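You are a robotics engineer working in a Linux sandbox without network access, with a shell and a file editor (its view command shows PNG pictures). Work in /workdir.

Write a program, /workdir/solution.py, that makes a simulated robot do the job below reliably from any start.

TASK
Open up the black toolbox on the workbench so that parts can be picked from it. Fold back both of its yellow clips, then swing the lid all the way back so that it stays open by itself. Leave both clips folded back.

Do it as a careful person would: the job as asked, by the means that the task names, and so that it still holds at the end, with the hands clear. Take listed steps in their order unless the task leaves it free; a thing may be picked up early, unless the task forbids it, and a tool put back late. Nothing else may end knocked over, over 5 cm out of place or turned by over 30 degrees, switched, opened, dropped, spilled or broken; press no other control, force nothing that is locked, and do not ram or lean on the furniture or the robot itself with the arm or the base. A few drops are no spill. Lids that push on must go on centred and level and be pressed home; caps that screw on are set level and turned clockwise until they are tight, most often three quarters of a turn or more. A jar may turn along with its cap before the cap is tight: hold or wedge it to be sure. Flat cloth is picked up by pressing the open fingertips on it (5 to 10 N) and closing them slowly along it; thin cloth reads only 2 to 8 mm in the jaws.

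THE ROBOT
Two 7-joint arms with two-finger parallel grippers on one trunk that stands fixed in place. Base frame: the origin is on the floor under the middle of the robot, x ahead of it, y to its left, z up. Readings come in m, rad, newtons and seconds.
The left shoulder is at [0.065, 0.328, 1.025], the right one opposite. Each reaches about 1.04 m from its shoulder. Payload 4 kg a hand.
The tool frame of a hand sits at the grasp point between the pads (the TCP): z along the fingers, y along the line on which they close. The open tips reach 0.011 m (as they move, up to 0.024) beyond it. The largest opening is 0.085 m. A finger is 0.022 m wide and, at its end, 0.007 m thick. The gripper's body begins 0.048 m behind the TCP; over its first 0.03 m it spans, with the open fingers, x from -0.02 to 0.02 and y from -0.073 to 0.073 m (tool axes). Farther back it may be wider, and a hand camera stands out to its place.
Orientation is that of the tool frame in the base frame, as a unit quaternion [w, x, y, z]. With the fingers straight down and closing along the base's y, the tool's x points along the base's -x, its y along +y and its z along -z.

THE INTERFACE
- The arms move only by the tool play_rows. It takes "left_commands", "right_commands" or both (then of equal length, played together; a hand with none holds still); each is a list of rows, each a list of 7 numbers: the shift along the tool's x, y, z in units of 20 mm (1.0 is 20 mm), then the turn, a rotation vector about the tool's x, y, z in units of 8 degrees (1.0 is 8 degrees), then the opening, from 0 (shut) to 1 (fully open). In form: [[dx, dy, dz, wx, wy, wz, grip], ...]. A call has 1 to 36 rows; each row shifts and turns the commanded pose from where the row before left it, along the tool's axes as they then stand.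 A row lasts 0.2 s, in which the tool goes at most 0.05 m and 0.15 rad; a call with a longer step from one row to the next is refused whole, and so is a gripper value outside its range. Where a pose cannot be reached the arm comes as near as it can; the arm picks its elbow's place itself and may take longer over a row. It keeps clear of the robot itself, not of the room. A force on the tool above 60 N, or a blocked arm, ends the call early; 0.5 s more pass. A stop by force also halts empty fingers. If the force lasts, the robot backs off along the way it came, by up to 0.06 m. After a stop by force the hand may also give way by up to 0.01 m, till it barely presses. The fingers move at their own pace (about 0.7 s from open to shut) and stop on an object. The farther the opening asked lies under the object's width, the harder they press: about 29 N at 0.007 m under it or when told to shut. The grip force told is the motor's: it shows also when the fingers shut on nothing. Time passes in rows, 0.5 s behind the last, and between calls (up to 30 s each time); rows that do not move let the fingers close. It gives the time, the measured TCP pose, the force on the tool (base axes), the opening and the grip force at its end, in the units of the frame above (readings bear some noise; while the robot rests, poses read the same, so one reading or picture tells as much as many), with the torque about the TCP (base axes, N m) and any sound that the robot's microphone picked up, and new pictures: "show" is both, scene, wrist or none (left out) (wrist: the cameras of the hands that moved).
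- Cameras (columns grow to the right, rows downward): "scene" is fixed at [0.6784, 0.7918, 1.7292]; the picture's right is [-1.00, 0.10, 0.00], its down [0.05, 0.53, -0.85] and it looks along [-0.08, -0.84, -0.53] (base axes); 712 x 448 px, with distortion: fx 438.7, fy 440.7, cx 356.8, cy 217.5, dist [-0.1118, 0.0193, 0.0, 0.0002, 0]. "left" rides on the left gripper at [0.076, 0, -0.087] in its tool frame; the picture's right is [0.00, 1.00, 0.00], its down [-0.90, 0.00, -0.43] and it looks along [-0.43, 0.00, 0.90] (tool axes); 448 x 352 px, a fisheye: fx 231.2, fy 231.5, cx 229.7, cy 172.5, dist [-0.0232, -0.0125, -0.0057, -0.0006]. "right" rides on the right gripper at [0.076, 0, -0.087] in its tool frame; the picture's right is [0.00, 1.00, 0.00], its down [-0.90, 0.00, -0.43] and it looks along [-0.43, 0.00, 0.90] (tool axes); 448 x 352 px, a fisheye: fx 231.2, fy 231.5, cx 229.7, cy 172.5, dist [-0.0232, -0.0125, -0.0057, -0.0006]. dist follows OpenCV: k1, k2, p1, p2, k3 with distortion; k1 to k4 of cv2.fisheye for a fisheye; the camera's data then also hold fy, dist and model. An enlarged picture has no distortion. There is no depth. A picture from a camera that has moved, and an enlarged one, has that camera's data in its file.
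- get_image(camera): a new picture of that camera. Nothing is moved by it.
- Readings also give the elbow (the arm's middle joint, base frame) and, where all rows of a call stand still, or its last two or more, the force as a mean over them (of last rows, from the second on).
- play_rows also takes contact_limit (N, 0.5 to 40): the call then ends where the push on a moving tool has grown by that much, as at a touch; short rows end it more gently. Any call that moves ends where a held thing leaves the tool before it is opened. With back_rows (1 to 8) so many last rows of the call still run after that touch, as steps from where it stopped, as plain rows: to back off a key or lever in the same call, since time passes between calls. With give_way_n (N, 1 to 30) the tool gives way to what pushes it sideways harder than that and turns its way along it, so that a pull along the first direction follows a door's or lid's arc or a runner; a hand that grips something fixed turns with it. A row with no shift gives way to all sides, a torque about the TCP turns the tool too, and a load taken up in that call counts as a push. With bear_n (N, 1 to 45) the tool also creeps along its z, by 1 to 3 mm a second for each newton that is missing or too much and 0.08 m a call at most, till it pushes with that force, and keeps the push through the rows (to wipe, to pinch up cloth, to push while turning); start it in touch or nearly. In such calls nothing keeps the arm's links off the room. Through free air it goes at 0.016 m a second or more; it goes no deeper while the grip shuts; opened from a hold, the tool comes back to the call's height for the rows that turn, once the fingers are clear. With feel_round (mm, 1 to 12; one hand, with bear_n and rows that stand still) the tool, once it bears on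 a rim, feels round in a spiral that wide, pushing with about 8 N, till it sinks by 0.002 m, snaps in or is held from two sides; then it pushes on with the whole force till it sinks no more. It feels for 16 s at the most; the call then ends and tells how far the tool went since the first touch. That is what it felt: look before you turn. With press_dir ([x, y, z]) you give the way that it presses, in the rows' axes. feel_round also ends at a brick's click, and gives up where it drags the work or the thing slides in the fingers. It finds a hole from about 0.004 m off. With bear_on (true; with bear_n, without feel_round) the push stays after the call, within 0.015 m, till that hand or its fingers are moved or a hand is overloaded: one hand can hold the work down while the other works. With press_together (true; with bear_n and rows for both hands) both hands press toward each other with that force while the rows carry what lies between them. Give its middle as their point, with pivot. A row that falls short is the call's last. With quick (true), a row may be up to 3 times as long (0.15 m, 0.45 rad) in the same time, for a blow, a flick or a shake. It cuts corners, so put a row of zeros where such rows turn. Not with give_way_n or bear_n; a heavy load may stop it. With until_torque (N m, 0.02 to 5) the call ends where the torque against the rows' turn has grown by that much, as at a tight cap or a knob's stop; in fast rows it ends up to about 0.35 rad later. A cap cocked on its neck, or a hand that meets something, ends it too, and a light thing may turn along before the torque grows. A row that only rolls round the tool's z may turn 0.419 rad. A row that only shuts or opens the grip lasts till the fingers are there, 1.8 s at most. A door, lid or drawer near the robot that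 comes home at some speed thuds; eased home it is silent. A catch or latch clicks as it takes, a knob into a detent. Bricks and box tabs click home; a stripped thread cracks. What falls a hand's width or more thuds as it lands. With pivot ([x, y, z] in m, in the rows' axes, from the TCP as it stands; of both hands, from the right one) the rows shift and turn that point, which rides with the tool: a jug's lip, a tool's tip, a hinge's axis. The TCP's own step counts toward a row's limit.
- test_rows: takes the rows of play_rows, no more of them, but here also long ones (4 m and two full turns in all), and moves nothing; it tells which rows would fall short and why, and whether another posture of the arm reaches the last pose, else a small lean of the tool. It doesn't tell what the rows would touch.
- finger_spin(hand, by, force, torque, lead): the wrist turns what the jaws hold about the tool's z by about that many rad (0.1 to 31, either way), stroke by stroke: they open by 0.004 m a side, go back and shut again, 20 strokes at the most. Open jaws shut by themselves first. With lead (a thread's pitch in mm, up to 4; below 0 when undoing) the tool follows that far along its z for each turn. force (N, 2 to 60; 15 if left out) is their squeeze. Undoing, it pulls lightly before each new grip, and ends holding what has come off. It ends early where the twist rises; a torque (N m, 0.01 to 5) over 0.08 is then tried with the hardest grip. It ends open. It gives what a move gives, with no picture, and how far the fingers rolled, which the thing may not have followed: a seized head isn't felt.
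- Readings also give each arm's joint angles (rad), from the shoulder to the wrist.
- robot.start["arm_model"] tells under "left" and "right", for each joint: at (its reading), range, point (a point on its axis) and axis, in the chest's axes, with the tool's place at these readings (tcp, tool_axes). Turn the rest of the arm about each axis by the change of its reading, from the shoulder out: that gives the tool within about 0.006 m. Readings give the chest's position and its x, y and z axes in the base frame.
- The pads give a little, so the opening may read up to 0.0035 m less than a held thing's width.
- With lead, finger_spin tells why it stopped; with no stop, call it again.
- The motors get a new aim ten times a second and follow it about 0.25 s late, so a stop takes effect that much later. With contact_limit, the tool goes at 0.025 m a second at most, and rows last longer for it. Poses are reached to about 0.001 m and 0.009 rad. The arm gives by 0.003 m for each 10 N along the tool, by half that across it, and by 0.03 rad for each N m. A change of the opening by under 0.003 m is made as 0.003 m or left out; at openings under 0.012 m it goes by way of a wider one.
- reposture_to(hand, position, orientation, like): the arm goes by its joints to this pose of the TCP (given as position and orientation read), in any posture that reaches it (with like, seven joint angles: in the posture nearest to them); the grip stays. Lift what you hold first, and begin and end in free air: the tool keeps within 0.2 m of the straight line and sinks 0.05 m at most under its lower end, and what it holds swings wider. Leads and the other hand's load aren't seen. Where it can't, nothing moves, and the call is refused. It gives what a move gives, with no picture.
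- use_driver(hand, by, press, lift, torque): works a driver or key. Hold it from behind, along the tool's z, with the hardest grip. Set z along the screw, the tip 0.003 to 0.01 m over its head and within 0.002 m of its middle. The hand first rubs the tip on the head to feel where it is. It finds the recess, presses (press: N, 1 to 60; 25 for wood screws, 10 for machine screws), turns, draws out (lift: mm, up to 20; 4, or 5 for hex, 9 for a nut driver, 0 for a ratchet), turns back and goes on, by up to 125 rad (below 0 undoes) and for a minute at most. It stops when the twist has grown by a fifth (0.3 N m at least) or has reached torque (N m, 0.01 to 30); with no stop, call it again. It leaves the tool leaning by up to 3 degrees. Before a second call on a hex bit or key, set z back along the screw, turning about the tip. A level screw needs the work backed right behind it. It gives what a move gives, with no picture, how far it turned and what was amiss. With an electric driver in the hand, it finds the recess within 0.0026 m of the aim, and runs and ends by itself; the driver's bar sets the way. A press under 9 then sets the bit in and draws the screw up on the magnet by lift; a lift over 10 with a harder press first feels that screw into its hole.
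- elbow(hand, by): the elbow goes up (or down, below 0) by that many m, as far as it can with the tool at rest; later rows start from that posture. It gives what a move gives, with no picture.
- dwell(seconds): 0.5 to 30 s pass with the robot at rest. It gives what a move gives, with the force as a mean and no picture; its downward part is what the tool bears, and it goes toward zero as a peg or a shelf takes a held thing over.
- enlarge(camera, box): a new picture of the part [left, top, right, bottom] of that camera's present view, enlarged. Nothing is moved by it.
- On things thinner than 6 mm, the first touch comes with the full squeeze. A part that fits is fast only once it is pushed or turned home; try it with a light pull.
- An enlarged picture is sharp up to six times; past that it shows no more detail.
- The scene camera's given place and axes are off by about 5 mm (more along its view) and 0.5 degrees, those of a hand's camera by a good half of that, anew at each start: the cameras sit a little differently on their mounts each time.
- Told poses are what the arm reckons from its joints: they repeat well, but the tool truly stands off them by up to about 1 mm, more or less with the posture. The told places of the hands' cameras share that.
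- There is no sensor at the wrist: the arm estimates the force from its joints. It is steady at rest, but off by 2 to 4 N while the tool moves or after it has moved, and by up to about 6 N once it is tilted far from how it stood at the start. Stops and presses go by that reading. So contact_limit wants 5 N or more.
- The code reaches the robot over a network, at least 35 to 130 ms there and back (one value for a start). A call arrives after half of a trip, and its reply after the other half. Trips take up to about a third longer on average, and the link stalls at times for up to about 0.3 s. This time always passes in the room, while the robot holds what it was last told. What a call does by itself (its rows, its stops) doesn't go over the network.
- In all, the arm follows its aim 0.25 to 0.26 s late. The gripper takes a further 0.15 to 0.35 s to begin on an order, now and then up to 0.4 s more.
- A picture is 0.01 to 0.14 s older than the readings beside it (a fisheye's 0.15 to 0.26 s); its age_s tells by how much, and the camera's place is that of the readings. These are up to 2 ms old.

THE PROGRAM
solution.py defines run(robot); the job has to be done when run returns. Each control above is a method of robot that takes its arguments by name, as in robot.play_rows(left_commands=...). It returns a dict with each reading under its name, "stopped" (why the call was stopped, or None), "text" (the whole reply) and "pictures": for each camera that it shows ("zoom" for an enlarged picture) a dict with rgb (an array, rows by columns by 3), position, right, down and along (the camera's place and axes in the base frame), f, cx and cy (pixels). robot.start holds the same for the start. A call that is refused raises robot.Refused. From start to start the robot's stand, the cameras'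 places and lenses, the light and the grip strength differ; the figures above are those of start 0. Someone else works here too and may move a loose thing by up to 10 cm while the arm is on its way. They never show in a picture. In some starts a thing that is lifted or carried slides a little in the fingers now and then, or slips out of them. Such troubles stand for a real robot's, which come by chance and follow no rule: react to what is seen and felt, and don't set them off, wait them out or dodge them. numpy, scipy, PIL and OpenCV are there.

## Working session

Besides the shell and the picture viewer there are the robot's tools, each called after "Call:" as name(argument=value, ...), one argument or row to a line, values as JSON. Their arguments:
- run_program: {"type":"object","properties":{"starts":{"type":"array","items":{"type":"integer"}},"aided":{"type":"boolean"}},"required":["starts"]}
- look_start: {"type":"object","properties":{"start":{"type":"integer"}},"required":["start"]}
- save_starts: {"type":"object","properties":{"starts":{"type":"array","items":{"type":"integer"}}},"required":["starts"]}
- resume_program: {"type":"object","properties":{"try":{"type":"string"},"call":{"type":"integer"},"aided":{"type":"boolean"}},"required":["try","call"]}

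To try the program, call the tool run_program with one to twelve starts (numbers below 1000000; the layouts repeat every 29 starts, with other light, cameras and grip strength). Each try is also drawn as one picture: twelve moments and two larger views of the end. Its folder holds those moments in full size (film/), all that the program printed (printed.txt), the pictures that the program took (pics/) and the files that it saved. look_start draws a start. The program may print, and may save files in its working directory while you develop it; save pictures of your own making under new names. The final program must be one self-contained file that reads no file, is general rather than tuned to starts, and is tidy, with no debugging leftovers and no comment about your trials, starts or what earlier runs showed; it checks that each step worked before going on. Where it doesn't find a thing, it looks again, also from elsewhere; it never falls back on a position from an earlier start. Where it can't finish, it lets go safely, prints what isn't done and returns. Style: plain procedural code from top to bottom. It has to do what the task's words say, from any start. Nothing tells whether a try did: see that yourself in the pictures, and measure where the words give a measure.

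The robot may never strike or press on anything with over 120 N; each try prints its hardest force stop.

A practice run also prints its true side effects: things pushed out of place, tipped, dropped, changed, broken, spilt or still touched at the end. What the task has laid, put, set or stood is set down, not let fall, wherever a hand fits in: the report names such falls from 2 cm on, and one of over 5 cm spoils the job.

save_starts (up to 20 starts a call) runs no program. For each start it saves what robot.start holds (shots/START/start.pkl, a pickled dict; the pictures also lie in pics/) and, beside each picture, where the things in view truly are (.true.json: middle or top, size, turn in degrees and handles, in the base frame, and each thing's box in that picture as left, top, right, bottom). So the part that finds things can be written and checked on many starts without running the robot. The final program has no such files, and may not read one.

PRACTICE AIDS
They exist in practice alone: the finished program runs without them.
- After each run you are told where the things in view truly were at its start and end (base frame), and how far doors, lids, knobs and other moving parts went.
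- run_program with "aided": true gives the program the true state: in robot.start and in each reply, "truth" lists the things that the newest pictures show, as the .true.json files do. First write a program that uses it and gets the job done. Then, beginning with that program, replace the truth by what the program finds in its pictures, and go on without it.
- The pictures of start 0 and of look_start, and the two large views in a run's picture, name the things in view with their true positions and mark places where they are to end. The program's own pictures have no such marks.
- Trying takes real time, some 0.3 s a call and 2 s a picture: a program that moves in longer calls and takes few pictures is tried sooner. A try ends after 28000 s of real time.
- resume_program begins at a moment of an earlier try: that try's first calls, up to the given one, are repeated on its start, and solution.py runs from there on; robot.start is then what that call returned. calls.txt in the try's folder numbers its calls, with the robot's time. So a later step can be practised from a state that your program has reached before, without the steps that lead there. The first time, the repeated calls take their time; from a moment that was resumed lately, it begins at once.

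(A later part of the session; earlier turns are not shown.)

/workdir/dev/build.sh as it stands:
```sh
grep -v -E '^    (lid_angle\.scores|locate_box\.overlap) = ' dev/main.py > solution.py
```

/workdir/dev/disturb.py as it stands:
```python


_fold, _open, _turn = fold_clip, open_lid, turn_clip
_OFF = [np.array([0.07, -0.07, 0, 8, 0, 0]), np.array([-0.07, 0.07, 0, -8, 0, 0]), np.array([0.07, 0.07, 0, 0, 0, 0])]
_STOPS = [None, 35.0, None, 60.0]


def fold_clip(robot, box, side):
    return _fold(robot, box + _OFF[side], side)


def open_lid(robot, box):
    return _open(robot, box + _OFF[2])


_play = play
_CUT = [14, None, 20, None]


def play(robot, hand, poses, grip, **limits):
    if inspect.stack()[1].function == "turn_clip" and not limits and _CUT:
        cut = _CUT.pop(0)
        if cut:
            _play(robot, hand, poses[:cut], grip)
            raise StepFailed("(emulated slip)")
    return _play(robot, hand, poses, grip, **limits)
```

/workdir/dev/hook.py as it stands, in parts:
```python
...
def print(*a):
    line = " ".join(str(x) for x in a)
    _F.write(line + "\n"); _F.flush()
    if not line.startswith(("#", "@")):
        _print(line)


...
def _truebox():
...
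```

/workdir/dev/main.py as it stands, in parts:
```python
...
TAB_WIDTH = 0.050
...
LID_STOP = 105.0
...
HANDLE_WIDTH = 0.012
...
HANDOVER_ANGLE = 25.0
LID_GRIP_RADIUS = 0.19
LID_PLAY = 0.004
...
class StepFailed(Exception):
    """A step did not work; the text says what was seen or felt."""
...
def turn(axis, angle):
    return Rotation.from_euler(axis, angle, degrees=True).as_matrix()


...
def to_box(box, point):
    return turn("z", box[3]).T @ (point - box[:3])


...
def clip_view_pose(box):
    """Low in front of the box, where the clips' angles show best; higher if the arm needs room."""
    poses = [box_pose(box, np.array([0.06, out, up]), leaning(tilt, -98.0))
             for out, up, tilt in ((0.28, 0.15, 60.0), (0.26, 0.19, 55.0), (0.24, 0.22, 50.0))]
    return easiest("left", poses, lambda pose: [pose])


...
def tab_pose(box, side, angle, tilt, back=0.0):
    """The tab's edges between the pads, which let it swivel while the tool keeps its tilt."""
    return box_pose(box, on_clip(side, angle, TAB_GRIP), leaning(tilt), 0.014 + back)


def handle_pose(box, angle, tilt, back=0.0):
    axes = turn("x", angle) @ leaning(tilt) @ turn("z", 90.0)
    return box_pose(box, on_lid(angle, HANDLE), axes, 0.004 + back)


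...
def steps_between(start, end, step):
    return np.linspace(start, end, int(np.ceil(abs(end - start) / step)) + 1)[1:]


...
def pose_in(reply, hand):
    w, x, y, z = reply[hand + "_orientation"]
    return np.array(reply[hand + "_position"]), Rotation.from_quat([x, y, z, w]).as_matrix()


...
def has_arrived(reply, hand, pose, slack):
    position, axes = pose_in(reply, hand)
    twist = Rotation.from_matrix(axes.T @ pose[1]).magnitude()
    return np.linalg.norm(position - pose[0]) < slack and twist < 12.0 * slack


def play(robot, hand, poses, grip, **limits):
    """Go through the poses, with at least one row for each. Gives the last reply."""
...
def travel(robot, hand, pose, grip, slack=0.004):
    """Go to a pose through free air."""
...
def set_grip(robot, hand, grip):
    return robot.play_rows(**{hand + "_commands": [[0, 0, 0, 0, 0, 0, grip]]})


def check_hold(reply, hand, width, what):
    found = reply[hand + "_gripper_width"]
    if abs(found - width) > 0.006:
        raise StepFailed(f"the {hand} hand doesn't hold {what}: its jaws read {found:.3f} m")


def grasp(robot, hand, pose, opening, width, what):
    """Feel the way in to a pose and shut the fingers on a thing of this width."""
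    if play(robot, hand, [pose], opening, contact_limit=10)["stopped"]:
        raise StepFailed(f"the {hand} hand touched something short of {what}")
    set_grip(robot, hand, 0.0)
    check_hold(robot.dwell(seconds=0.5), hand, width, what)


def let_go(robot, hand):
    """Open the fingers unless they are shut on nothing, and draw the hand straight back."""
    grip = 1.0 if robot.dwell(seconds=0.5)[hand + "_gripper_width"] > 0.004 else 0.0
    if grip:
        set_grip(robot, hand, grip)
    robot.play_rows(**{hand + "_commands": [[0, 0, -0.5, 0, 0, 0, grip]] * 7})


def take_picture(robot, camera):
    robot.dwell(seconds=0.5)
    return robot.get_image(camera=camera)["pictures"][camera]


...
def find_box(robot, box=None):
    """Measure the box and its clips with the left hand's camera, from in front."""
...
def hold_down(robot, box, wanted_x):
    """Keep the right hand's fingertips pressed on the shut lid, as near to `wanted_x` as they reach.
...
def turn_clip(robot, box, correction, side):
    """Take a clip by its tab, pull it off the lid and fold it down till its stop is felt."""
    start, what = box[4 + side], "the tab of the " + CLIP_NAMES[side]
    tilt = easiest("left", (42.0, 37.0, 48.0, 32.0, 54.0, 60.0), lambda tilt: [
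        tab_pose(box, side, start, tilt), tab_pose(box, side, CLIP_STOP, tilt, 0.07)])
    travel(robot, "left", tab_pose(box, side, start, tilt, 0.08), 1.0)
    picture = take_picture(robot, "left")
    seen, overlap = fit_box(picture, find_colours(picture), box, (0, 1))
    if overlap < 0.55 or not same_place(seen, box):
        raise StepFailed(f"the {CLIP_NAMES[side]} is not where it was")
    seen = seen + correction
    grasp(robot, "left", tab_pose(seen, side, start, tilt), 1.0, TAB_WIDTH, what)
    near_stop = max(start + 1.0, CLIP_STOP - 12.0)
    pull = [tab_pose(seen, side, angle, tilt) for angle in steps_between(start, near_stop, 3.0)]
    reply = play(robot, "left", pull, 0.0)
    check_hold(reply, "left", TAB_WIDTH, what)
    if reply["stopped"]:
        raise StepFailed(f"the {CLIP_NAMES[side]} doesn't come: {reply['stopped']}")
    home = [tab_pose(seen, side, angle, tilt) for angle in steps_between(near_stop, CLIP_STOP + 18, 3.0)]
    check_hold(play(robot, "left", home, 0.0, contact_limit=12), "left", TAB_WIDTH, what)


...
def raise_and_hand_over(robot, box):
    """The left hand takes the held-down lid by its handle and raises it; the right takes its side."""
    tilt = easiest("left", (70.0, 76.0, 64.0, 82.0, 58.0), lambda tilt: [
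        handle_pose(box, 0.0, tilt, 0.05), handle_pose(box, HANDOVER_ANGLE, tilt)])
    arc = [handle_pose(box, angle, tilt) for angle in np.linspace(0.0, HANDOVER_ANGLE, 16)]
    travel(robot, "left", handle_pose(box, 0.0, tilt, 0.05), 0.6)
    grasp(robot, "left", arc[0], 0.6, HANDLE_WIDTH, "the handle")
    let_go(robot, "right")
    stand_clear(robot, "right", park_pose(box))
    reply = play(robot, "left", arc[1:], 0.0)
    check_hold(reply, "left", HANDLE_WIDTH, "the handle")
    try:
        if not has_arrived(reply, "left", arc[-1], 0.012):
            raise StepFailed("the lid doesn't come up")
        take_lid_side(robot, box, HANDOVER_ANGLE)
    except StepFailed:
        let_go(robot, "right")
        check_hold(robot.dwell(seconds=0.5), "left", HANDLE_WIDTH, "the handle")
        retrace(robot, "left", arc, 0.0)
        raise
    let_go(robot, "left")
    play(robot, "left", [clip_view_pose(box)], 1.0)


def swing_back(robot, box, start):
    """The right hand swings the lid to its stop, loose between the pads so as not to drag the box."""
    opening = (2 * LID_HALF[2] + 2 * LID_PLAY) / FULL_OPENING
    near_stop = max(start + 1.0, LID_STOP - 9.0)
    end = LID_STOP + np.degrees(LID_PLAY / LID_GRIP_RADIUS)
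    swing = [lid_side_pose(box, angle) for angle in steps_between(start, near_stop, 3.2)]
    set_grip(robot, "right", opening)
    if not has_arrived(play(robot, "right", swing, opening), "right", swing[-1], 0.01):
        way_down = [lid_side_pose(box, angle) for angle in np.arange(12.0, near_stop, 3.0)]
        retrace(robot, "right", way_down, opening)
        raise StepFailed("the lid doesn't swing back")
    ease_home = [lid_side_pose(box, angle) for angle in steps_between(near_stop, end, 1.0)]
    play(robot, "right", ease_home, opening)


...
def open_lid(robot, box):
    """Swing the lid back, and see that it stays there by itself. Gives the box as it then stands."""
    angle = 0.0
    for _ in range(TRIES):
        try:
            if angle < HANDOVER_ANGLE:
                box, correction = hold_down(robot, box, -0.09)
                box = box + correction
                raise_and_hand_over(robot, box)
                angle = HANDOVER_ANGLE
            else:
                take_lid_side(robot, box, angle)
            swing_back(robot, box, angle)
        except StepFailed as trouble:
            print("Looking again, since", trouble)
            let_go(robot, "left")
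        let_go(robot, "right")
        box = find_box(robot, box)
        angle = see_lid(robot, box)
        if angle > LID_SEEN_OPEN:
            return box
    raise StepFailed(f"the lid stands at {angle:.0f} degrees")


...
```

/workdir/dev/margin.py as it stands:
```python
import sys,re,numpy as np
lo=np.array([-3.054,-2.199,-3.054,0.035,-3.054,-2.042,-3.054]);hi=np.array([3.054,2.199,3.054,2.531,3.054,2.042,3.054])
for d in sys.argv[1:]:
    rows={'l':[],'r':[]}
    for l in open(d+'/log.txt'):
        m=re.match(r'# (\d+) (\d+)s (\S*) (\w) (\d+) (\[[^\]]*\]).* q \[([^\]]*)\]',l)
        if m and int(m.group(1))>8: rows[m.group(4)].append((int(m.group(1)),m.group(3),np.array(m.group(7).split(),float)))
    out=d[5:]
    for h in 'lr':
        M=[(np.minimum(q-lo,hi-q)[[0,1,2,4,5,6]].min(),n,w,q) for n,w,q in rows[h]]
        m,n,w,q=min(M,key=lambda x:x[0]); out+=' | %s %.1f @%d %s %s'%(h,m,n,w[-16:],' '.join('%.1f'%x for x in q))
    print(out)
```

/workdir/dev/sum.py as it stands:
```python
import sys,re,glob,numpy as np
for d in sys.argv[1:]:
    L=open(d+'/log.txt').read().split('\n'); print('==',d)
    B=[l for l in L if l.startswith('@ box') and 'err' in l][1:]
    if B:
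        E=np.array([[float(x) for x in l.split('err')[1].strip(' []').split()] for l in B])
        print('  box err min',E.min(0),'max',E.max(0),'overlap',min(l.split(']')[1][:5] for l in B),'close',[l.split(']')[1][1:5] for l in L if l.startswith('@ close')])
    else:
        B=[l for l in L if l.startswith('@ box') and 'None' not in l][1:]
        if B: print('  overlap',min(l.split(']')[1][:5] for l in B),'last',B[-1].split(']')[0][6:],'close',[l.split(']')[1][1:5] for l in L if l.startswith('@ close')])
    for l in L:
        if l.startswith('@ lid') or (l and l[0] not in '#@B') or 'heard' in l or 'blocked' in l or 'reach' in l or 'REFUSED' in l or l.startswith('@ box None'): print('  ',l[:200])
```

```bash
cd /workdir && python3 dev/margin.py runs/024_*; python3 dev/sum.py runs/024_* | cut -c1-170; grep -h -E "take_posture" runs/024_*/log.txt | awk '{print $5, $NF}' | sort | uniq -c | sort -rn | head -5; grep -h "turn_clip l 1[01] " runs/024_*/log.txt | sed -E 's/q \[[^]]*\]//; s/^# [0-9]+ [0-9]+s [^ ]* //' | cut -c1-100
```

```text
024_start29 | l 0.9 @111 hand_over>let_go -0.3 0.7 -1.2 1.0 0.5 1.1 1.7 | r 0.5 @104 _lid_side>travel -1.1 1.7 -1.9 1.8 0.7 0.4 2.1
024_start30 | l 0.5 @72 d_clip>turn_clip -2.0 -0.2 -2.6 2.2 -1.3 0.2 1.4 | r 0.5 @109 _lid_side>travel -1.4 1.7 -1.8 2.2 0.7 0.3 2.0
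024_start31 | l 1.1 @81 and_clear>travel -1.6 1.1 -1.9 2.0 0.4 0.7 0.7 | r 0.5 @109 _lid_side>travel -1.2 1.7 -1.8 2.2 0.8 0.1 1.9
024_start33 | l 1.0 @32 turn_clip>travel -0.4 0.8 -0.9 0.9 0.2 1.0 0.6 | r 0.4 @109 _lid_side>travel -1.1 1.8 -1.9 1.8 0.7 0.4 2.1
024_start34 | l 0.5 @67 d_clip>turn_clip -2.0 -0.2 -2.6 2.2 -1.3 0.2 1.4 | r 0.5 @104 _lid_side>travel -1.4 1.7 -1.8 2.2 0.7 0.3 2.0
024_start35 | l 1.1 @76 and_clear>travel -1.6 1.1 -1.9 2.0 0.4 0.7 0.6 | r 0.5 @104 _lid_side>travel -1.2 1.7 -1.8 2.1 0.8 0.2 1.9
024_start38 | l 0.7 @74 d_clip>turn_clip -1.9 -0.3 -2.4 2.1 -1.1 0.4 1.2 | r 0.5 @109 _lid_side>travel -1.4 1.7 -1.8 2.2 0.7 0.3 2.0
024_start42 | l 0.6 @67 d_clip>turn_clip -1.9 -0.3 -2.5 2.2 -1.3 0.3 1.4 | r 0.5 @104 _lid_side>travel -1.4 1.7 -1.8 2.2 0.7 0.3 2.0
024_start59 | l 0.5 @72 d_clip>turn_clip -2.0 -0.2 -2.6 2.2 -1.3 0.2 1.4 | r 0.5 @109 _lid_side>travel -1.4 1.7 -1.8 2.2 0.7 0.3 2.0
024_start63 | l 0.6 @67 d_clip>turn_clip -2.0 -0.3 -2.5 2.2 -1.4 0.3 1.5 | r 0.5 @104 _lid_side>travel -1.4 1.7 -1.8 2.2 0.7 0.2 1.9
== runs/024_start29
  box err min [-0.2 -0.3 -1.  -0.9 -4.9 -2.9] max [1.  1.1 0.3 0.1 2.1 1.4] overlap  0.92 close ['0.87', '0.83']
   @ lid_angle 104.0 105.0 0.62
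== runs/024_start30
  box err min [-3.7 -1.7  0.5 -0.7 -5.7 -4.2] max [-2.7  0.4  1.5  0.4  2.6  0.4] overlap  0.89 close ['0.82', '0.75']
   @ lid_angle 105.0 105.0 0.58
== runs/024_start31
  box err min [-1.3 -6.6 -6.6 -0.8 -9.1 -5.7] max [ 0.1 -4.2 -3.7  0.8  2.1  0.9] overlap  0.87 close ['0.80', '0.75']
   @ lid_angle 105.0 105.0 0.61
== runs/024_start33
  box err min [-0.4 -1.3  0.5 -0.5 -4.2 -1.8] max [ 0.5 -0.4  2.6  0.5  3.5  1.7] overlap  0.91 close ['0.86', '0.81']
   @ lid_angle 104.0 105.0 0.57
== runs/024_start34
  box err min [-7.1 -0.4  0.5 -0.9 -4.3 -2.4] max [-6.2  0.6  2.2  0.1  3.5  1.7] overlap  0.92 close ['0.86', '0.76']
   @ lid_angle 105.0 105.0 0.51
== runs/024_start35
  box err min [ 0.5 -0.5 -4.  -0.3 -4.6 -2.8] max [ 1.1  1.  -3.   0.4  2.3  1.1] overlap  0.92 close ['0.87', '0.77']
   @ lid_angle 104.0 105.0 0.62
== runs/024_start38
  box err min [-4.3  0.1 -6.  -0.9 -4.4 -2.4] max [-3.3  1.5 -4.2  0.2  2.6  0.7] overlap  0.92 close ['0.86', '0.79']
   @ lid_angle 105.0 105.0 0.61
== runs/024_start42
  box err min [ 1.8 -5.4 -6.6 -0.5 -4.5 -3.4] max [ 2.5 -3.8 -5.4  0.5  2.4  1.6] overlap  0.91 close ['0.85', '0.74']
   @ lid_angle 104.0 105.0 0.61
== runs/024_start59
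  box err min [-0.5 -0.7  1.3 -0.7 -4.6 -2.5] max [0.2 0.7 2.2 0.2 2.5 1.5] overlap  0.91 close ['0.82', '0.75']
   @ lid_angle 105.0 105.0 0.54
== runs/024_start63
  box err min [ 0.5 -4.8 -6.  -1.  -3.3 -2.3] max [ 1.  -4.  -4.3  0.   2.8  2.5] overlap  0.91 close ['0.80', '0.75']
   @ lid_angle 102.0 105.0 0.54
     63 l -0.]
     12 l ]
     11 r -0.]
     10 l 105.]
      2 r 0.7]
l 10 [ 0.16   0.093 -0.019] F [-2. -1.  3.] w 0.0501  [99.9  0.  -0. ] stopped in row 7 (left hand):
l 10 [-0.16   0.093 -0.02 ] F [-3.  1.  3.] w 0.0501  [100. 100.  -0.] stopped in row 7 (left hand):
l 10 [ 0.159  0.095 -0.019] F [2. 7. 6.] w 0.05  [100.   0.  -0.] stopped in row 6 (left hand): the 
l 10 [-0.158  0.09  -0.019] F [1. 1. 0.] w 0.05  [100. 100.  -0.] stopped in row 6 (left hand): the 
l 10 [ 0.162  0.1   -0.008] F [-3. -1.  1.] w 0.0499  [100.   0.  -0.] stopped in row 5 (left hand):
l 10 [-0.157  0.095 -0.009] F [-0. -1.  1.] w 0.0499  [100. 100.  -0.] stopped in row 5 (left hand):
l 10 [ 0.16   0.094 -0.021] F [0. 1. 6.] w 0.0502  [100.   0.  -0.] stopped in row 7 (left hand): th
l 10 [-0.158  0.094 -0.019] F [0. 2. 2.] w 0.0502  [100. 100.  -0.] stopped in row 6 (left hand): th
l 10 [ 0.164  0.097 -0.023] F [-0.  0. -0.] w 0.05  [100.   0.  -0.] stopped in row 7 (left hand): t
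l 10 [-0.155  0.09  -0.018] F [ 4. -2. -1.] w 0.05  [100.   99.9  -0. ] stopped in row 7 (left hand)
l 10 [ 0.159  0.096 -0.018] F [-1.  1.  1.] w 0.05  [100.   0.  -0.] stopped in row 7 (left hand): t
l 10 [-0.161  0.092 -0.016] F [-3.  2.  2.] w 0.05  [100. 100.  -0.] stopped in row 7 (left hand): t
l 10 [ 0.163  0.098 -0.017] F [-1.  1. -0.] w 0.0499  [100.   0.  -0.] stopped in row 7 (left hand):
l 10 [-0.157  0.091 -0.012] F [-1.  2.  2.] w 0.0499  [100.   99.9  -0. ] stopped in row 6 (left han
l 10 [ 0.159  0.098 -0.012] F [-3. -1.  1.] w 0.0501  [100.   0.  -0.] stopped in row 6 (left hand):
l 10 [-0.161  0.095 -0.01 ] F [-4. -0.  0.] w 0.0501  [100.   99.9  -0. ] stopped in row 6 (left han
l 10 [ 0.159  0.095 -0.021] F [-2. -0.  2.] w 0.05  [100.   0.  -0.] stopped in row 6 (left hand): t
l 10 [-0.161  0.091 -0.019] F [ 0. -1.  1.] w 0.05  [100. 100.  -0.] stopped in row 6 (left hand): t
l 10 [ 0.161  0.098 -0.011] F [-4. -3.  2.] w 0.05  [100.   0.  -0.] stopped in row 6 (left hand): t
l 10 [-0.157  0.095 -0.01 ] F [1. 1. 2.] w 0.05  [100.   99.7  -0. ] stopped in row 6 (left hand): t
```

```bash
cd /workdir && cat dev/main.py dev/hook.py dev/disturb.py > solution.py
```

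```text
(no output)
```

Call:
run_program(
  starts=[9,14,8],
  aided=true,
)

```text
start 9: the program ran to its end; ended at 497 s after 287 calls; force stops 0; side effects: none; picture: runs/025_start9/film.png
truly, at the start (base frame, m): near toolbox left clip middle [0.697, 0.165, 0.995], turned to 0.0 degrees (shut 0.0, open 100.0); near toolbox right clip middle [0.471, -0.061, 0.995], turned to 0.0 degrees (shut 0.0, open 100.0); near toolbox lid middle [0.692, -0.056, 1.031], turned to -0.0 degrees (shut 0.0, open 105.0)
truly, at the end (base frame, m): near toolbox left clip middle [0.673, 0.197, 0.931], turned to 100.0 degrees (shut 0.0, open 100.0); near toolbox right clip middle [0.449, -0.032, 0.931], turned to 100.0 degrees (shut 0.0, open 100.0); near toolbox lid middle [0.841, -0.191, 1.129], turned to 105.0 degrees (shut 0.0, open 105.0)
truly, parts that move: near toolbox left clip turns from 0 (shut) to 100 (open) degrees: 0 at the start, 0 to 100 on the way, 100 at the end; near toolbox right clip turns from 0 (shut) to 100 (open) degrees: 0 at the start, 0 to 100 on the way, 100 at the end; near toolbox lid turns from 0 (shut) to 105 (open) degrees: -0 at the start, -0 to 105 on the way, 105 at the end
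Looking again, since the toolbox has been moved
Looking again, since (emulated slip)
Looking again, since the toolbox has been moved
Looking again, since (emulated slip)
Looking again, since the toolbox has been moved
Both clips are folded back and the lid stands open.

start 14: the program ran to its end; ended at 505 s after 292 calls; force stops 0; side effects: none; picture: runs/025_start14/film.png
truly, at the start (base frame, m): near toolbox left clip middle [0.733, 0.201, 0.995], turned to 0.0 degrees (shut 0.0, open 100.0); near toolbox right clip middle [0.506, -0.026, 0.995], turned to 0.0 degrees (shut 0.0, open 100.0); near toolbox lid middle [0.728, -0.021, 1.031], turned to -0.0 degrees (shut 0.0, open 105.0)
truly, at the end (base frame, m): near toolbox left clip middle [0.712, 0.224, 0.931], turned to 100.0 degrees (shut 0.0, open 100.0); near toolbox right clip middle [0.485, -0.002, 0.931], turned to 100.0 degrees (shut 0.0, open 100.0); near toolbox lid middle [0.875, -0.165, 1.129], turned to 105.0 degrees (shut 0.0, open 105.0)
truly, parts that move: near toolbox left clip turns from 0 (shut) to 100 (open) degrees: 0 at the start, 0 to 100 on the way, 100 at the end; near toolbox right clip turns from 0 (shut) to 100 (open) degrees: 0 at the start, 0 to 100 on the way, 100 at the end; near toolbox lid turns from 0 (shut) to 105 (open) degrees: -0 at the start, -0 to 105 on the way, 105 at the end
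Looking again, since the toolbox has been moved
Looking again, since (emulated slip)
Looking again, since the toolbox has been moved
Looking again, since (emulated slip)
Looking again, since the toolbox has been moved
Both clips are folded back and the lid stands open.

start 8: the program ran to its end; ended at 501 s after 287 calls; force stops 0; side effects: none; picture: runs/025_start8/film.png
truly, at the start (base frame, m): near toolbox left clip middle [0.839, 0.165, 0.995], turned to 0.0 degrees (shut 0.0, open 100.0); near toolbox right clip middle [0.612, -0.061, 0.995], turned to 0.0 degrees (shut 0.0, open 100.0); near toolbox lid middle [0.834, -0.056, 1.031], turned to -0.0 degrees (shut 0.0, open 105.0)
truly, at the end (base frame, m): near toolbox left clip middle [0.814, 0.19, 0.931], turned to 100.0 degrees (shut 0.0, open 100.0); near toolbox right clip middle [0.59, -0.039, 0.931], turned to 100.0 degrees (shut 0.0, open 100.0); near toolbox lid middle [0.981, -0.198, 1.129], turned to 105.0 degrees (shut 0.0, open 105.0)
truly, parts that move: near toolbox left clip turns from 0 (shut) to 100 (open) degrees: 0 at the start, 0 to 100 on the way, 100 at the end; near toolbox right clip turns from 0 (shut) to 100 (open) degrees: 0 at the start, 0 to 100 on the way, 100 at the end; near toolbox lid turns from 0 (shut) to 105 (open) degrees: -0 at the start, -0 to 105 on the way, 105 at the end
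Looking again, since the toolbox has been moved
Looking again, since (emulated slip)
Looking again, since the toolbox has been moved
Looking again, since (emulated slip)
Looking again, since the toolbox has been moved
Both clips are folded back and the lid stands open.
```

```bash
cd /workdir && sh dev/build.sh && diff dev/main.py solution.py; python3 -c "import solution" && awk 'length>105{print FNR": "length}' solution.py; md5sum solution.py
```

```text
297d296
<     locate_box.overlap = overlap
330d328
<     lid_angle.scores = scores
c5dd2b26dc2b5ceac0b4c90d16ddcd21  solution.py
```

Call:
run_program(
  starts=[290,291,292,293,294,295,296,297,298,299,300,301],
)

```text
start 290: the program ran to its end; ended at 251 s after 130 calls; force stops 0; side effects: none; picture: runs/026_start290/film.png
truly, at the start (base frame, m): near toolbox left clip middle [0.839, 0.165, 0.995], turned to 0.0 degrees (shut 0.0, open 100.0); near toolbox right clip middle [0.612, -0.061, 0.995], turned to 0.0 degrees (shut 0.0, open 100.0); near toolbox lid middle [0.834, -0.056, 1.031], turned to -0.0 degrees (shut 0.0, open 105.0)
truly, at the end (base frame, m): near toolbox left clip middle [0.817, 0.194, 0.931], turned to 100.0 degrees (shut 0.0, open 100.0); near toolbox right clip middle [0.592, -0.034, 0.931], turned to 100.0 degrees (shut 0.0, open 100.0); near toolbox lid middle [0.982, -0.195, 1.129], turned to 105.0 degrees (shut 0.0, open 105.0)
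truly, parts that move: near toolbox left clip turns from 0 (shut) to 100 (open) degrees: 0 at the start, 0 to 100 on the way, 100 at the end; near toolbox right clip turns from 0 (shut) to 100 (open) degrees: 0 at the start, 0 to 100 on the way, 100 at the end; near toolbox lid turns from 0 (shut) to 105 (open) degrees: -0 at the start, -0 to 105 on the way, 105 at the end
Both clips are folded back and the lid stands open.

start 291: the program ran to its end; ended at 262 s after 130 calls; force stops 0; side effects: none; picture: runs/026_start291/film.png
truly, at the start (base frame, m): near toolbox left clip middle [0.697, 0.165, 0.995], turned to 0.0 degrees (shut 0.0, open 100.0); near toolbox right clip middle [0.471, -0.061, 0.995], turned to 0.0 degrees (shut 0.0, open 100.0); near toolbox lid middle [0.692, -0.056, 1.031], turned to -0.0 degrees (shut 0.0, open 105.0)
truly, at the end (base frame, m): near toolbox left clip middle [0.675, 0.188, 0.931], turned to 100.0 degrees (shut 0.0, open 100.0); near toolbox right clip middle [0.45, -0.039, 0.931], turned to 100.0 degrees (shut 0.0, open 100.0); near toolbox lid middle [0.84, -0.201, 1.129], turned to 105.0 degrees (shut 0.0, open 105.0)
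truly, parts that move: near toolbox left clip turns from 0 (shut) to 100 (open) degrees: 0 at the start, 0 to 100 on the way, 100 at the end; near toolbox right clip turns from 0 (shut) to 100 (open) degrees: 0 at the start, 0 to 100 on the way, 100 at the end; near toolbox lid turns from 0 (shut) to 105 (open) degrees: -0 at the start, -0 to 105 on the way, 105 at the end
Both clips are folded back and the lid stands open.

start 292: the program ran to its end; ended at 250 s after 130 calls; force stops 0; side effects: none; picture: runs/026_start292/film.png
truly, at the start (base frame, m): near toolbox left clip middle [0.733, 0.201, 0.995], turned to 0.0 degrees (shut 0.0, open 100.0); near toolbox right clip middle [0.506, -0.026, 0.995], turned to 0.0 degrees (shut 0.0, open 100.0); near toolbox lid middle [0.728, -0.021, 1.031], turned to -0.0 degrees (shut 0.0, open 105.0)
truly, at the end (base frame, m): near toolbox left clip middle [0.711, 0.227, 0.931], turned to 100.0 degrees (shut 0.0, open 100.0); near toolbox right clip middle [0.485, 0.0, 0.931], turned to 100.0 degrees (shut 0.0, open 100.0); near toolbox lid middle [0.875, -0.162, 1.129], turned to 105.0 degrees (shut 0.0, open 105.0)
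truly, parts that move: near toolbox left clip turns from 0 (shut) to 100 (open) degrees: 0 at the start, 0 to 100 on the way, 100 at the end; near toolbox right clip turns from 0 (shut) to 100 (open) degrees: 0 at the start, 0 to 100 on the way, 100 at the end; near toolbox lid turns from 0 (shut) to 105 (open) degrees: -0 at the start, -0 to 105 on the way, 105 at the end
Both clips are folded back and the lid stands open.

start 293: the program ran to its end; ended at 254 s after 135 calls; force stops 0; side effects: none; picture: runs/026_start293/film.png
truly, at the start (base frame, m): near toolbox left clip middle [0.768, 0.165, 0.995], turned to 0.0 degrees (shut 0.0, open 100.0); near toolbox right clip middle [0.542, -0.061, 0.995], turned to 0.0 degrees (shut 0.0, open 100.0); near toolbox lid middle [0.763, -0.056, 1.031], turned to -0.0 degrees (shut 0.0, open 105.0)
truly, at the end (base frame, m): near toolbox left clip middle [0.749, 0.191, 0.931], turned to 100.0 degrees (shut 0.0, open 100.0); near toolbox right clip middle [0.522, -0.034, 0.931], turned to 100.0 degrees (shut 0.0, open 100.0); near toolbox lid middle [0.91, -0.199, 1.129], turned to 105.0 degrees (shut 0.0, open 105.0)
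truly, parts that move: near toolbox left clip turns from 0 (shut) to 100 (open) degrees: 0 at the start, 0 to 100 on the way, 100 at the end; near toolbox right clip turns from 0 (shut) to 100 (open) degrees: 0 at the start, 0 to 100 on the way, 100 at the end; near toolbox lid turns from 0 (shut) to 105 (open) degrees: -0 at the start, -0 to 105 on the way, 105 at the end
Both clips are folded back and the lid stands open.

start 294: the program ran to its end; ended at 250 s after 130 calls; force stops 0; side effects: none; picture: runs/026_start294/film.png
truly, at the start (base frame, m): near toolbox left clip middle [0.839, 0.165, 0.995], turned to 0.0 degrees (shut 0.0, open 100.0); near toolbox right clip middle [0.612, -0.061, 0.995], turned to 0.0 degrees (shut 0.0, open 100.0); near toolbox lid middle [0.834, -0.056, 1.031], turned to -0.0 degrees (shut 0.0, open 105.0)
truly, at the end (base frame, m): near toolbox left clip middle [0.816, 0.191, 0.931], turned to 100.0 degrees (shut 0.0, open 100.0); near toolbox right clip middle [0.591, -0.037, 0.931], turned to 100.0 degrees (shut 0.0, open 100.0); near toolbox lid middle [0.981, -0.198, 1.129], turned to 105.0 degrees (shut 0.0, open 105.0)
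truly, parts that move: near toolbox left clip turns from 0 (shut) to 100 (open) degrees: 0 at the start, 0 to 100 on the way, 100 at the end; near toolbox right clip turns from 0 (shut) to 100 (open) degrees: 0 at the start, 0 to 100 on the way, 100 at the end; near toolbox lid turns from 0 (shut) to 105 (open) degrees: -0 at the start, -0 to 105 on the way, 105 at the end
Both clips are folded back and the lid stands open.

start 295: the program ran to its end; ended at 425 s after 225 calls; force stops 0; side effects: toolbox lid was not taken as far as it goes; picture: runs/026_start295/film.png
truly, at the start (base frame, m): near toolbox left clip middle [0.697, 0.165, 0.995], turned to 0.0 degrees (shut 0.0, open 100.0); near toolbox right clip middle [0.471, -0.061, 0.995], turned to 0.0 degrees (shut 0.0, open 100.0); near toolbox lid middle [0.692, -0.056, 1.031], turned to -0.0 degrees (shut 0.0, open 105.0)
truly, at the end (base frame, m): near toolbox left clip middle [0.679, 0.197, 0.931], turned to 100.0 degrees (shut 0.0, open 100.0); near toolbox right clip middle [0.451, -0.029, 0.931], turned to 100.0 degrees (shut 0.0, open 100.0); near toolbox lid middle [0.695, -0.047, 1.031], turned to -0.0 degrees (shut 0.0, open 105.0)
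truly, parts that move: near toolbox left clip turns from 0 (shut) to 100 (open) degrees: 0 at the start, 0 to 100 on the way, 100 at the end; near toolbox right clip turns from 0 (shut) to 100 (open) degrees: 0 at the start, 0 to 100 on the way, 100 at the end; near toolbox lid turns from 0 (shut) to 105 (open) degrees: -0 at the start, -0 to -0 on the way, -0 at the end
Looking again, since the left hand touched something short of the handle
Looking again, since the left hand touched something short of the handle
Looking again, since the left hand touched something short of the handle
Looking again, since the left hand touched something short of the handle
Looking again, since the left hand touched something short of the handle
Giving up, since the lid stands at 0 degrees
Not done: swing the lid back

start 296: the program ran to its end; ended at 241 s after 130 calls; force stops 0; side effects: none; picture: runs/026_start296/film.png
truly, at the start (base frame, m): near toolbox left clip middle [0.733, 0.201, 0.995], turned to 0.0 degrees (shut 0.0, open 100.0); near toolbox right clip middle [0.506, -0.026, 0.995], turned to 0.0 degrees (shut 0.0, open 100.0); near toolbox lid middle [0.728, -0.021, 1.031], turned to -0.0 degrees (shut 0.0, open 105.0)
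truly, at the end (base frame, m): near toolbox left clip middle [0.711, 0.225, 0.931], turned to 100.0 degrees (shut 0.0, open 100.0); near toolbox right clip middle [0.484, -0.001, 0.931], turned to 100.0 degrees (shut 0.0, open 100.0); near toolbox lid middle [0.873, -0.165, 1.129], turned to 105.0 degrees (shut 0.0, open 105.0)
truly, parts that move: near toolbox left clip turns from 0 (shut) to 100 (open) degrees: 0 at the start, 0 to 100 on the way, 100 at the end; near toolbox right clip turns from 0 (shut) to 100 (open) degrees: 0 at the start, 0 to 100 on the way, 100 at the end; near toolbox lid turns from 0 (shut) to 105 (open) degrees: -0 at the start, -0 to 105 on the way, 105 at the end
Both clips are folded back and the lid stands open.

start 297: the program ran to its end; ended at 260 s after 135 calls; force stops 0; side effects: none; picture: runs/026_start297/film.png
truly, at the start (base frame, m): near toolbox left clip middle [0.768, 0.165, 0.995], turned to 0.0 degrees (shut 0.0, open 100.0); near toolbox right clip middle [0.542, -0.061, 0.995], turned to 0.0 degrees (shut 0.0, open 100.0); near toolbox lid middle [0.763, -0.056, 1.031], turned to -0.0 degrees (shut 0.0, open 105.0)
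truly, at the end (base frame, m): near toolbox left clip middle [0.746, 0.188, 0.931], turned to 100.0 degrees (shut 0.0, open 100.0); near toolbox right clip middle [0.519, -0.038, 0.931], turned to 100.0 degrees (shut 0.0, open 100.0); near toolbox lid middle [0.909, -0.201, 1.129], turned to 105.0 degrees (shut 0.0, open 105.0)
truly, parts that move: near toolbox left clip turns from 0 (shut) to 100 (open) degrees: 0 at the start, 0 to 100 on the way, 100 at the end; near toolbox right clip turns from 0 (shut) to 100 (open) degrees: 0 at the start, 0 to 100 on the way, 100 at the end; near toolbox lid turns from 0 (shut) to 105 (open) degrees: -0 at the start, -0 to 105 on the way, 105 at the end
Both clips are folded back and the lid stands open.

start 298: the program ran to its end; ended at 247 s after 130 calls; force stops 0; side effects: none; picture: runs/026_start298/film.png
truly, at the start (base frame, m): near toolbox left clip middle [0.839, 0.165, 0.995], turned to 0.0 degrees (shut 0.0, open 100.0); near toolbox right clip middle [0.612, -0.061, 0.995], turned to 0.0 degrees (shut 0.0, open 100.0); near toolbox lid middle [0.834, -0.056, 1.031], turned to -0.0 degrees (shut 0.0, open 105.0)
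truly, at the end (base frame, m): near toolbox left clip middle [0.822, 0.195, 0.931], turned to 100.0 degrees (shut 0.0, open 100.0); near toolbox right clip middle [0.598, -0.033, 0.931], turned to 100.0 degrees (shut 0.0, open 100.0); near toolbox lid middle [0.989, -0.194, 1.129], turned to 105.0 degrees (shut 0.0, open 105.0)
truly, parts that move: near toolbox left clip turns from 0 (shut) to 100 (open) degrees: 0 at the start, 0 to 100 on the way, 100 at the end; near toolbox right clip turns from 0 (shut) to 100 (open) degrees: 0 at the start, 0 to 100 on the way, 100 at the end; near toolbox lid turns from 0 (shut) to 105 (open) degrees: -0 at the start, -0 to 105 on the way, 105 at the end
Both clips are folded back and the lid stands open.

start 299: the program ran to its end; ended at 247 s after 130 calls; force stops 0; side effects: none; picture: runs/026_start299/film.png
truly, at the start (base frame, m): near toolbox left clip middle [0.697, 0.165, 0.995], turned to 0.0 degrees (shut 0.0, open 100.0); near toolbox right clip middle [0.471, -0.061, 0.995], turned to 0.0 degrees (shut 0.0, open 100.0); near toolbox lid middle [0.692, -0.056, 1.031], turned to -0.0 degrees (shut 0.0, open 105.0)
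truly, at the end (base frame, m): near toolbox left clip middle [0.677, 0.192, 0.931], turned to 100.0 degrees (shut 0.0, open 100.0); near toolbox right clip middle [0.45, -0.033, 0.931], turned to 100.0 degrees (shut 0.0, open 100.0); near toolbox lid middle [0.839, -0.198, 1.129], turned to 105.0 degrees (shut 0.0, open 105.0)
truly, parts that move: near toolbox left clip turns from 0 (shut) to 100 (open) degrees: 0 at the start, 0 to 100 on the way, 100 at the end; near toolbox right clip turns from 0 (shut) to 100 (open) degrees: 0 at the start, 0 to 100 on the way, 100 at the end; near toolbox lid turns from 0 (shut) to 105 (open) degrees: -0 at the start, -0 to 105 on the way, 105 at the end
Both clips are folded back and the lid stands open.

start 300: the program ran to its end; ended at 242 s after 130 calls; force stops 0; side effects: none; picture: runs/026_start300/film.png
truly, at the start (base frame, m): near toolbox left clip middle [0.733, 0.201, 0.995], turned to 0.0 degrees (shut 0.0, open 100.0); near toolbox right clip middle [0.506, -0.026, 0.995], turned to 0.0 degrees (shut 0.0, open 100.0); near toolbox lid middle [0.728, -0.021, 1.031], turned to -0.0 degrees (shut 0.0, open 105.0)
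truly, at the end (base frame, m): near toolbox left clip middle [0.714, 0.227, 0.931], turned to 100.0 degrees (shut 0.0, open 100.0); near toolbox right clip middle [0.485, 0.004, 0.931], turned to 100.0 degrees (shut 0.0, open 100.0); near toolbox lid middle [0.873, -0.164, 1.129], turned to 105.0 degrees (shut 0.0, open 105.0)
truly, parts that move: near toolbox left clip turns from 0 (shut) to 100 (open) degrees: 0 at the start, 0 to 100 on the way, 100 at the end; near toolbox right clip turns from 0 (shut) to 100 (open) degrees: 0 at the start, 0 to 100 on the way, 100 at the end; near toolbox lid turns from 0 (shut) to 105 (open) degrees: -0 at the start, -0 to 105 on the way, 105 at the end
Both clips are folded back and the lid stands open.

start 301: the program ran to its end; ended at 245 s after 130 calls; force stops 0; side effects: none; picture: runs/026_start301/film.png
truly, at the start (base frame, m): near toolbox left clip middle [0.768, 0.165, 0.995], turned to 0.0 degrees (shut 0.0, open 100.0); near toolbox right clip middle [0.542, -0.061, 0.995], turned to 0.0 degrees (shut 0.0, open 100.0); near toolbox lid middle [0.763, -0.056, 1.031], turned to -0.0 degrees (shut 0.0, open 105.0)
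truly, at the end (base frame, m): near toolbox left clip middle [0.745, 0.191, 0.931], turned to 100.0 degrees (shut 0.0, open 100.0); near toolbox right clip middle [0.521, -0.037, 0.931], turned to 100.0 degrees (shut 0.0, open 100.0); near toolbox lid middle [0.912, -0.197, 1.129], turned to 105.0 degrees (shut 0.0, open 105.0)
truly, parts that move: near toolbox left clip turns from 0 (shut) to 100 (open) degrees: 0 at the start, 0 to 100 on the way, 100 at the end; near toolbox right clip turns from 0 (shut) to 100 (open) degrees: 0 at the start, 0 to 100 on the way, 100 at the end; near toolbox lid turns from 0 (shut) to 105 (open) degrees: -0 at the start, -0 to 105 on the way, 105 at the end
Both clips are folded back and the lid stands open.
```

```bash
cd /workdir && cp solution.py dev/clean_v2.py; sed -n '74,100p' runs/026_start295/calls.txt | tr '\n' ';'; ls runs/026_start295/pics | head -30; grep -h -E "grasp l [0-9]+ \[ ?-?0\.0" runs/024_*/log.txt runs/018*/log.txt| sed -E 's/^# [0-9]+ [0-9]+s [^ ]* //' | cut -c1-110
```

```text
74 146.8 s play_rows;75 147.9 s dwell;76 151.6 s play_rows;77 155.2 s reposture_to;78 156.2 s dwell;79 156.3 s get_image;80 161.3 s dwell;81 162.7 s play_rows;82 163.8 s dwell;83 164.6 s play_rows;84 165.4 s reposture_to;85 166.5 s dwell;86 166.6 s get_image;87 171.6 s dwell;88 173.4 s play_rows;89 176.4 s play_rows;90 177.5 s dwell;91 182.0 s play_rows;92 183.1 s dwell;93 186.2 s play_rows;94 187.2 s dwell;95 188.7 s play_rows;96 190.8 s play_rows;97 191.9 s dwell;98 193.9 s play_rows;99 195.0 s dwell;100 199.6 s play_rows;000_left.json
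000_left.png
000_right.json
000_right.png
000_scene.json
000_scene.png
012_scene.json
012_scene.png
018_left.json
018_left.png
027_left.json
027_left.png
036_left.json
036_left.png
060_left.json
060_left.png
068_left.json
068_left.png
077_left.json
077_left.png
099_left.json
099_left.png
107_left.json
107_left.png
127_left.json
127_left.png
132_right.json
132_right.png
140_left.json
140_left.png
l 2 [0.001 0.03  0.09 ] F [ 0. -0.  2.] w 0.0515 q [-0.6  0.7 -1.   2.1  0.6 -0.4  1.8] [100. 100.  -0.] 
l 3 [-0.001  0.029  0.088] F [-2.  2.  1.] w 0.0512 q [-0.6  0.7 -1.   2.1  0.5 -0.4  1.8] [100. 100.  -0.] 
l 2 [-0.001  0.031  0.09 ] F [-1.  3. -1.] w 0.0515 q [-0.5  0.5 -0.9  2.1  0.5 -0.4  1.7] [100. 100.  -0.] 
l 2 [0.001 0.03  0.091] F [ 1.  1. -1.] w 0.0512 q [-0.4  0.6 -0.8  2.   0.8 -0.4  1.5] [100. 100.  -0.] 
l 3 [-0.001  0.031  0.094] F [-0.  4. -2.] w 0.0515 q [-0.5  0.6 -0.9  2.1  0.8 -0.5  1.5] [100. 100.  -0.] 
l 2 [0.001 0.029 0.086] F [ 1.  1. -0.] w 0.0512 q [-0.6  0.7 -0.9  2.1  0.8 -0.4  1.5] [100. 100.  -0.] 
l 2 [0.001 0.03  0.083] F [ 3. -1.  1.] w 0.0512 q [-0.6  0.6 -0.9  2.1  0.8 -0.5  1.6] [100. 100.  -0.] 
```

View /workdir/runs/026_start295/film.png

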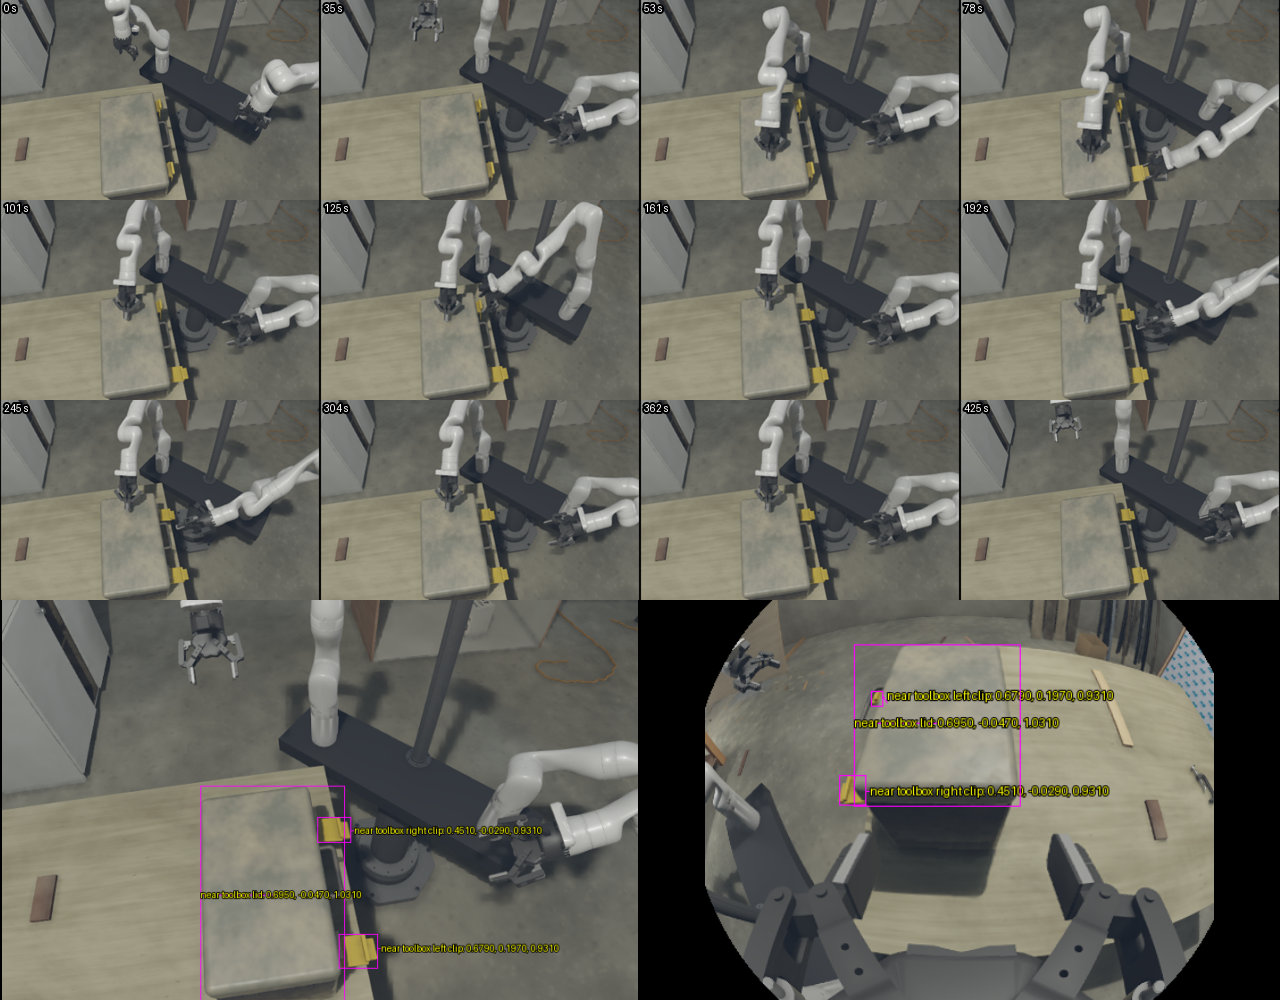

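```bash
cd /workdir && cat > dev/probe.py <<'EOF'


def _run(robot):
    r = robot.start
    print(r["text"].split("\n")[0][:200], r["stopped"])
    p = take_picture(robot, "left"); robot.get_image(camera="scene")
    tb = _truebox(); print("true", tb)
    pos, ax = pose_in(r, "left")
    print("left in true frame", to_box(tb, pos), "axes z", turn("z", tb[3]).T @ ax[:, 2], "F", turn("z", tb[3]).T @ np.array(r["left_contact_force"]), r["left_torque"], r["left_gripper_width"], r["left_joint angles"])
    print("right", to_box(tb, pose_in(r, "right")[0]))
    let_go(robot, "left")
    print(find_box(robot, tb[:6]))
EOF
cat dev/main.py dev/hook.py dev/probe.py > solution.py
```

```text
(no output)
```

Call:
resume_program(
  try="026_start295",
  call=93,
  aided=true,
)

```text
start 295: the program ran to its end; ended at 199 s after 11 calls; force stops 0; side effects: toolbox lid is still touched; toolbox lid was not taken as far as it goes; picture: runs/027_start295/film.png
truly, at the start (base frame, m): near toolbox left clip middle [0.697, 0.165, 0.995], turned to 0.0 degrees (shut 0.0, open 100.0); near toolbox right clip middle [0.471, -0.061, 0.995], turned to 0.0 degrees (shut 0.0, open 100.0); near toolbox lid middle [0.692, -0.056, 1.031], turned to -0.0 degrees (shut 0.0, open 105.0)
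truly, at the end (base frame, m): near toolbox left clip middle [0.678, 0.196, 0.931], turned to 100.0 degrees (shut 0.0, open 100.0); near toolbox right clip middle [0.451, -0.029, 0.931], turned to 100.0 degrees (shut 0.0, open 100.0); near toolbox lid middle [0.695, -0.048, 1.031], turned to -0.0 degrees (shut 0.0, open 105.0); near toolbox middle [0.691, -0.044, 0.88], turned -135.0 degrees
truly, parts that move: near toolbox left clip turns from 0 (shut) to 100 (open) degrees: 0 at the start, 0 to 100 on the way, 100 at the end; near toolbox right clip turns from 0 (shut) to 100 (open) degrees: 0 at the start, 0 to 100 on the way, 100 at the end; near toolbox lid turns from 0 (shut) to 105 (open) degrees: -0 at the start, -0 to -0 on the way, -0 at the end
time_s: 186.2 stopped in row 2 (left hand): the force on the tool changed by as much as was asked; the commanded pose now lies on the row's line, as far along as the tool got
true [  0.5945   0.0535   0.95    44.7465 100.      99.9     -0.    ]
left in true frame [0.0043 0.0252 0.0862] axes z [ 0.0042 -0.9026 -0.4304] F [-0.015   3.3941  1.2   ] [-0.09, -0.11, -0.07] 0.0517 [-0.522, 0.532, -0.951, 2.138, 0.503, -0.347, 1.667]
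right [-0.0862 -0.1499  0.1343]
[ 0.6039  0.0501  0.9416 44.569  95.7181 95.5105]
```

```bash
cd /workdir && python3 - <<'EOF'
s=open('dev/main.py').read()
def rep(old,new):
    global s
    assert s.count(old)==1,(s.count(old),old); s=s.replace(old,new)
rep('''    """Feel the way in to a pose and shut the fingers on a thing of this width."""
    if play(robot, hand, [pose], opening, contact_limit=10)["stopped"]:
        raise StepFailed(f"the {hand} hand touched something short of {what}")
    set_grip(robot, hand, 0.0)
    check_hold(robot.dwell(seconds=0.5), hand, width, what)
''','''    """Feel the way in to a pose and shut the fingers on a thing of this width.

    Fingertips that meet the box just short of the pose draw back a little and take hold there.
    Gives the correction to the box that follows from such a touch.
    """
    reply = play(robot, hand, [pose], opening, contact_limit=10)
    short = np.zeros(3)
    if reply["stopped"]:
        if not has_arrived(reply, hand, pose, 0.015):
            raise StepFailed(f"the {hand} hand touched something short of {what}")
        short = pose_in(reply, hand)[0] - 0.004 * pose[1][:, 2] - pose[0]
        play(robot, hand, [(pose[0] + short, pose[1])], opening)
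    set_grip(robot, hand, 0.0)
    check_hold(robot.dwell(seconds=0.5), hand, width, what)
    return np.r_[short, 0.0, 0.0, 0.0]
''')
rep('''    seen = seen + correction
    grasp(robot, "left", tab_pose(seen, side, start, tilt), 1.0, TAB_WIDTH, what)
''','''    seen = seen + correction
    seen = seen + grasp(robot, "left", tab_pose(seen, side, start, tilt), 1.0, TAB_WIDTH, what)
''')
rep('axes, 0.004 + back)','axes, 0.007 + back)')
rep('''    arc = [handle_pose(box, angle, tilt) for angle in np.linspace(0.0, HANDOVER_ANGLE, 16)]
    travel(robot, "left", handle_pose(box, 0.0, tilt, 0.05), 0.6)
    grasp(robot, "left", arc[0], 0.6, HANDLE_WIDTH, "the handle")
''','''    travel(robot, "left", handle_pose(box, 0.0, tilt, 0.05), 0.6)
    box = box + grasp(robot, "left", handle_pose(box, 0.0, tilt), 0.6, HANDLE_WIDTH, "the handle")
    arc = [handle_pose(box, angle, tilt) for angle in np.linspace(0.0, HANDOVER_ANGLE, 16)]
''')
rep('''    play(robot, "left", [clip_view_pose(box)], 1.0)
''','''    play(robot, "left", [clip_view_pose(box)], 1.0)
    return box
''')
rep('''    """The left hand takes the held-down lid by its handle and raises it; the right takes its side."""
''','''    """The left hand raises the lid by its handle, and the right takes it by its side.

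    Gives the box, corrected by what the hands have felt.
    """
    box, correction = hold_down(robot, box, -0.09)
    box = box + correction
''')
rep('''                box, correction = hold_down(robot, box, -0.09)
                box = box + correction
                raise_and_hand_over(robot, box)
''','''                box = raise_and_hand_over(robot, box)
''')
rep('''    end = LID_STOP + np.degrees(LID_PLAY / LID_GRIP_RADIUS)
''','')
rep('steps_between(near_stop, end, 1.0)','steps_between(near_stop, LID_STOP, 1.0)')
open('dev/main.py','w').write(s)
EOF
grep -n "LID_GRIP_RADIUS\|LID_PLAY" dev/main.py
cat > dev/bias.py <<'EOF'


# emulate a hand camera that sits further off on its mount: choose the bias by the order of the runs
_take = take_picture
_BIAS = np.array(BIAS)


def take_picture(robot, camera):
    p = dict(_take(robot, camera))
    if camera == "left":
        p["position"] = np.array(p["position"]) + _BIAS @ np.array([p["right"], p["down"], p["along"]])
    return p
EOF
(cat dev/main.py dev/hook.py; echo "BIAS=[0.0,-0.005,0.006]"; cat dev/bias.py) > solution.py
```

```text
51:LID_GRIP_RADIUS = 0.19
52:LID_PLAY = 0.004
127:    point = np.array([0.020 - LID_HALF[0], LID_HINGE[1] + LID_GRIP_RADIUS, LID_MIDDLE[2]])
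586:    opening = (2 * LID_HALF[2] + 2 * LID_PLAY) / FULL_OPENING
```

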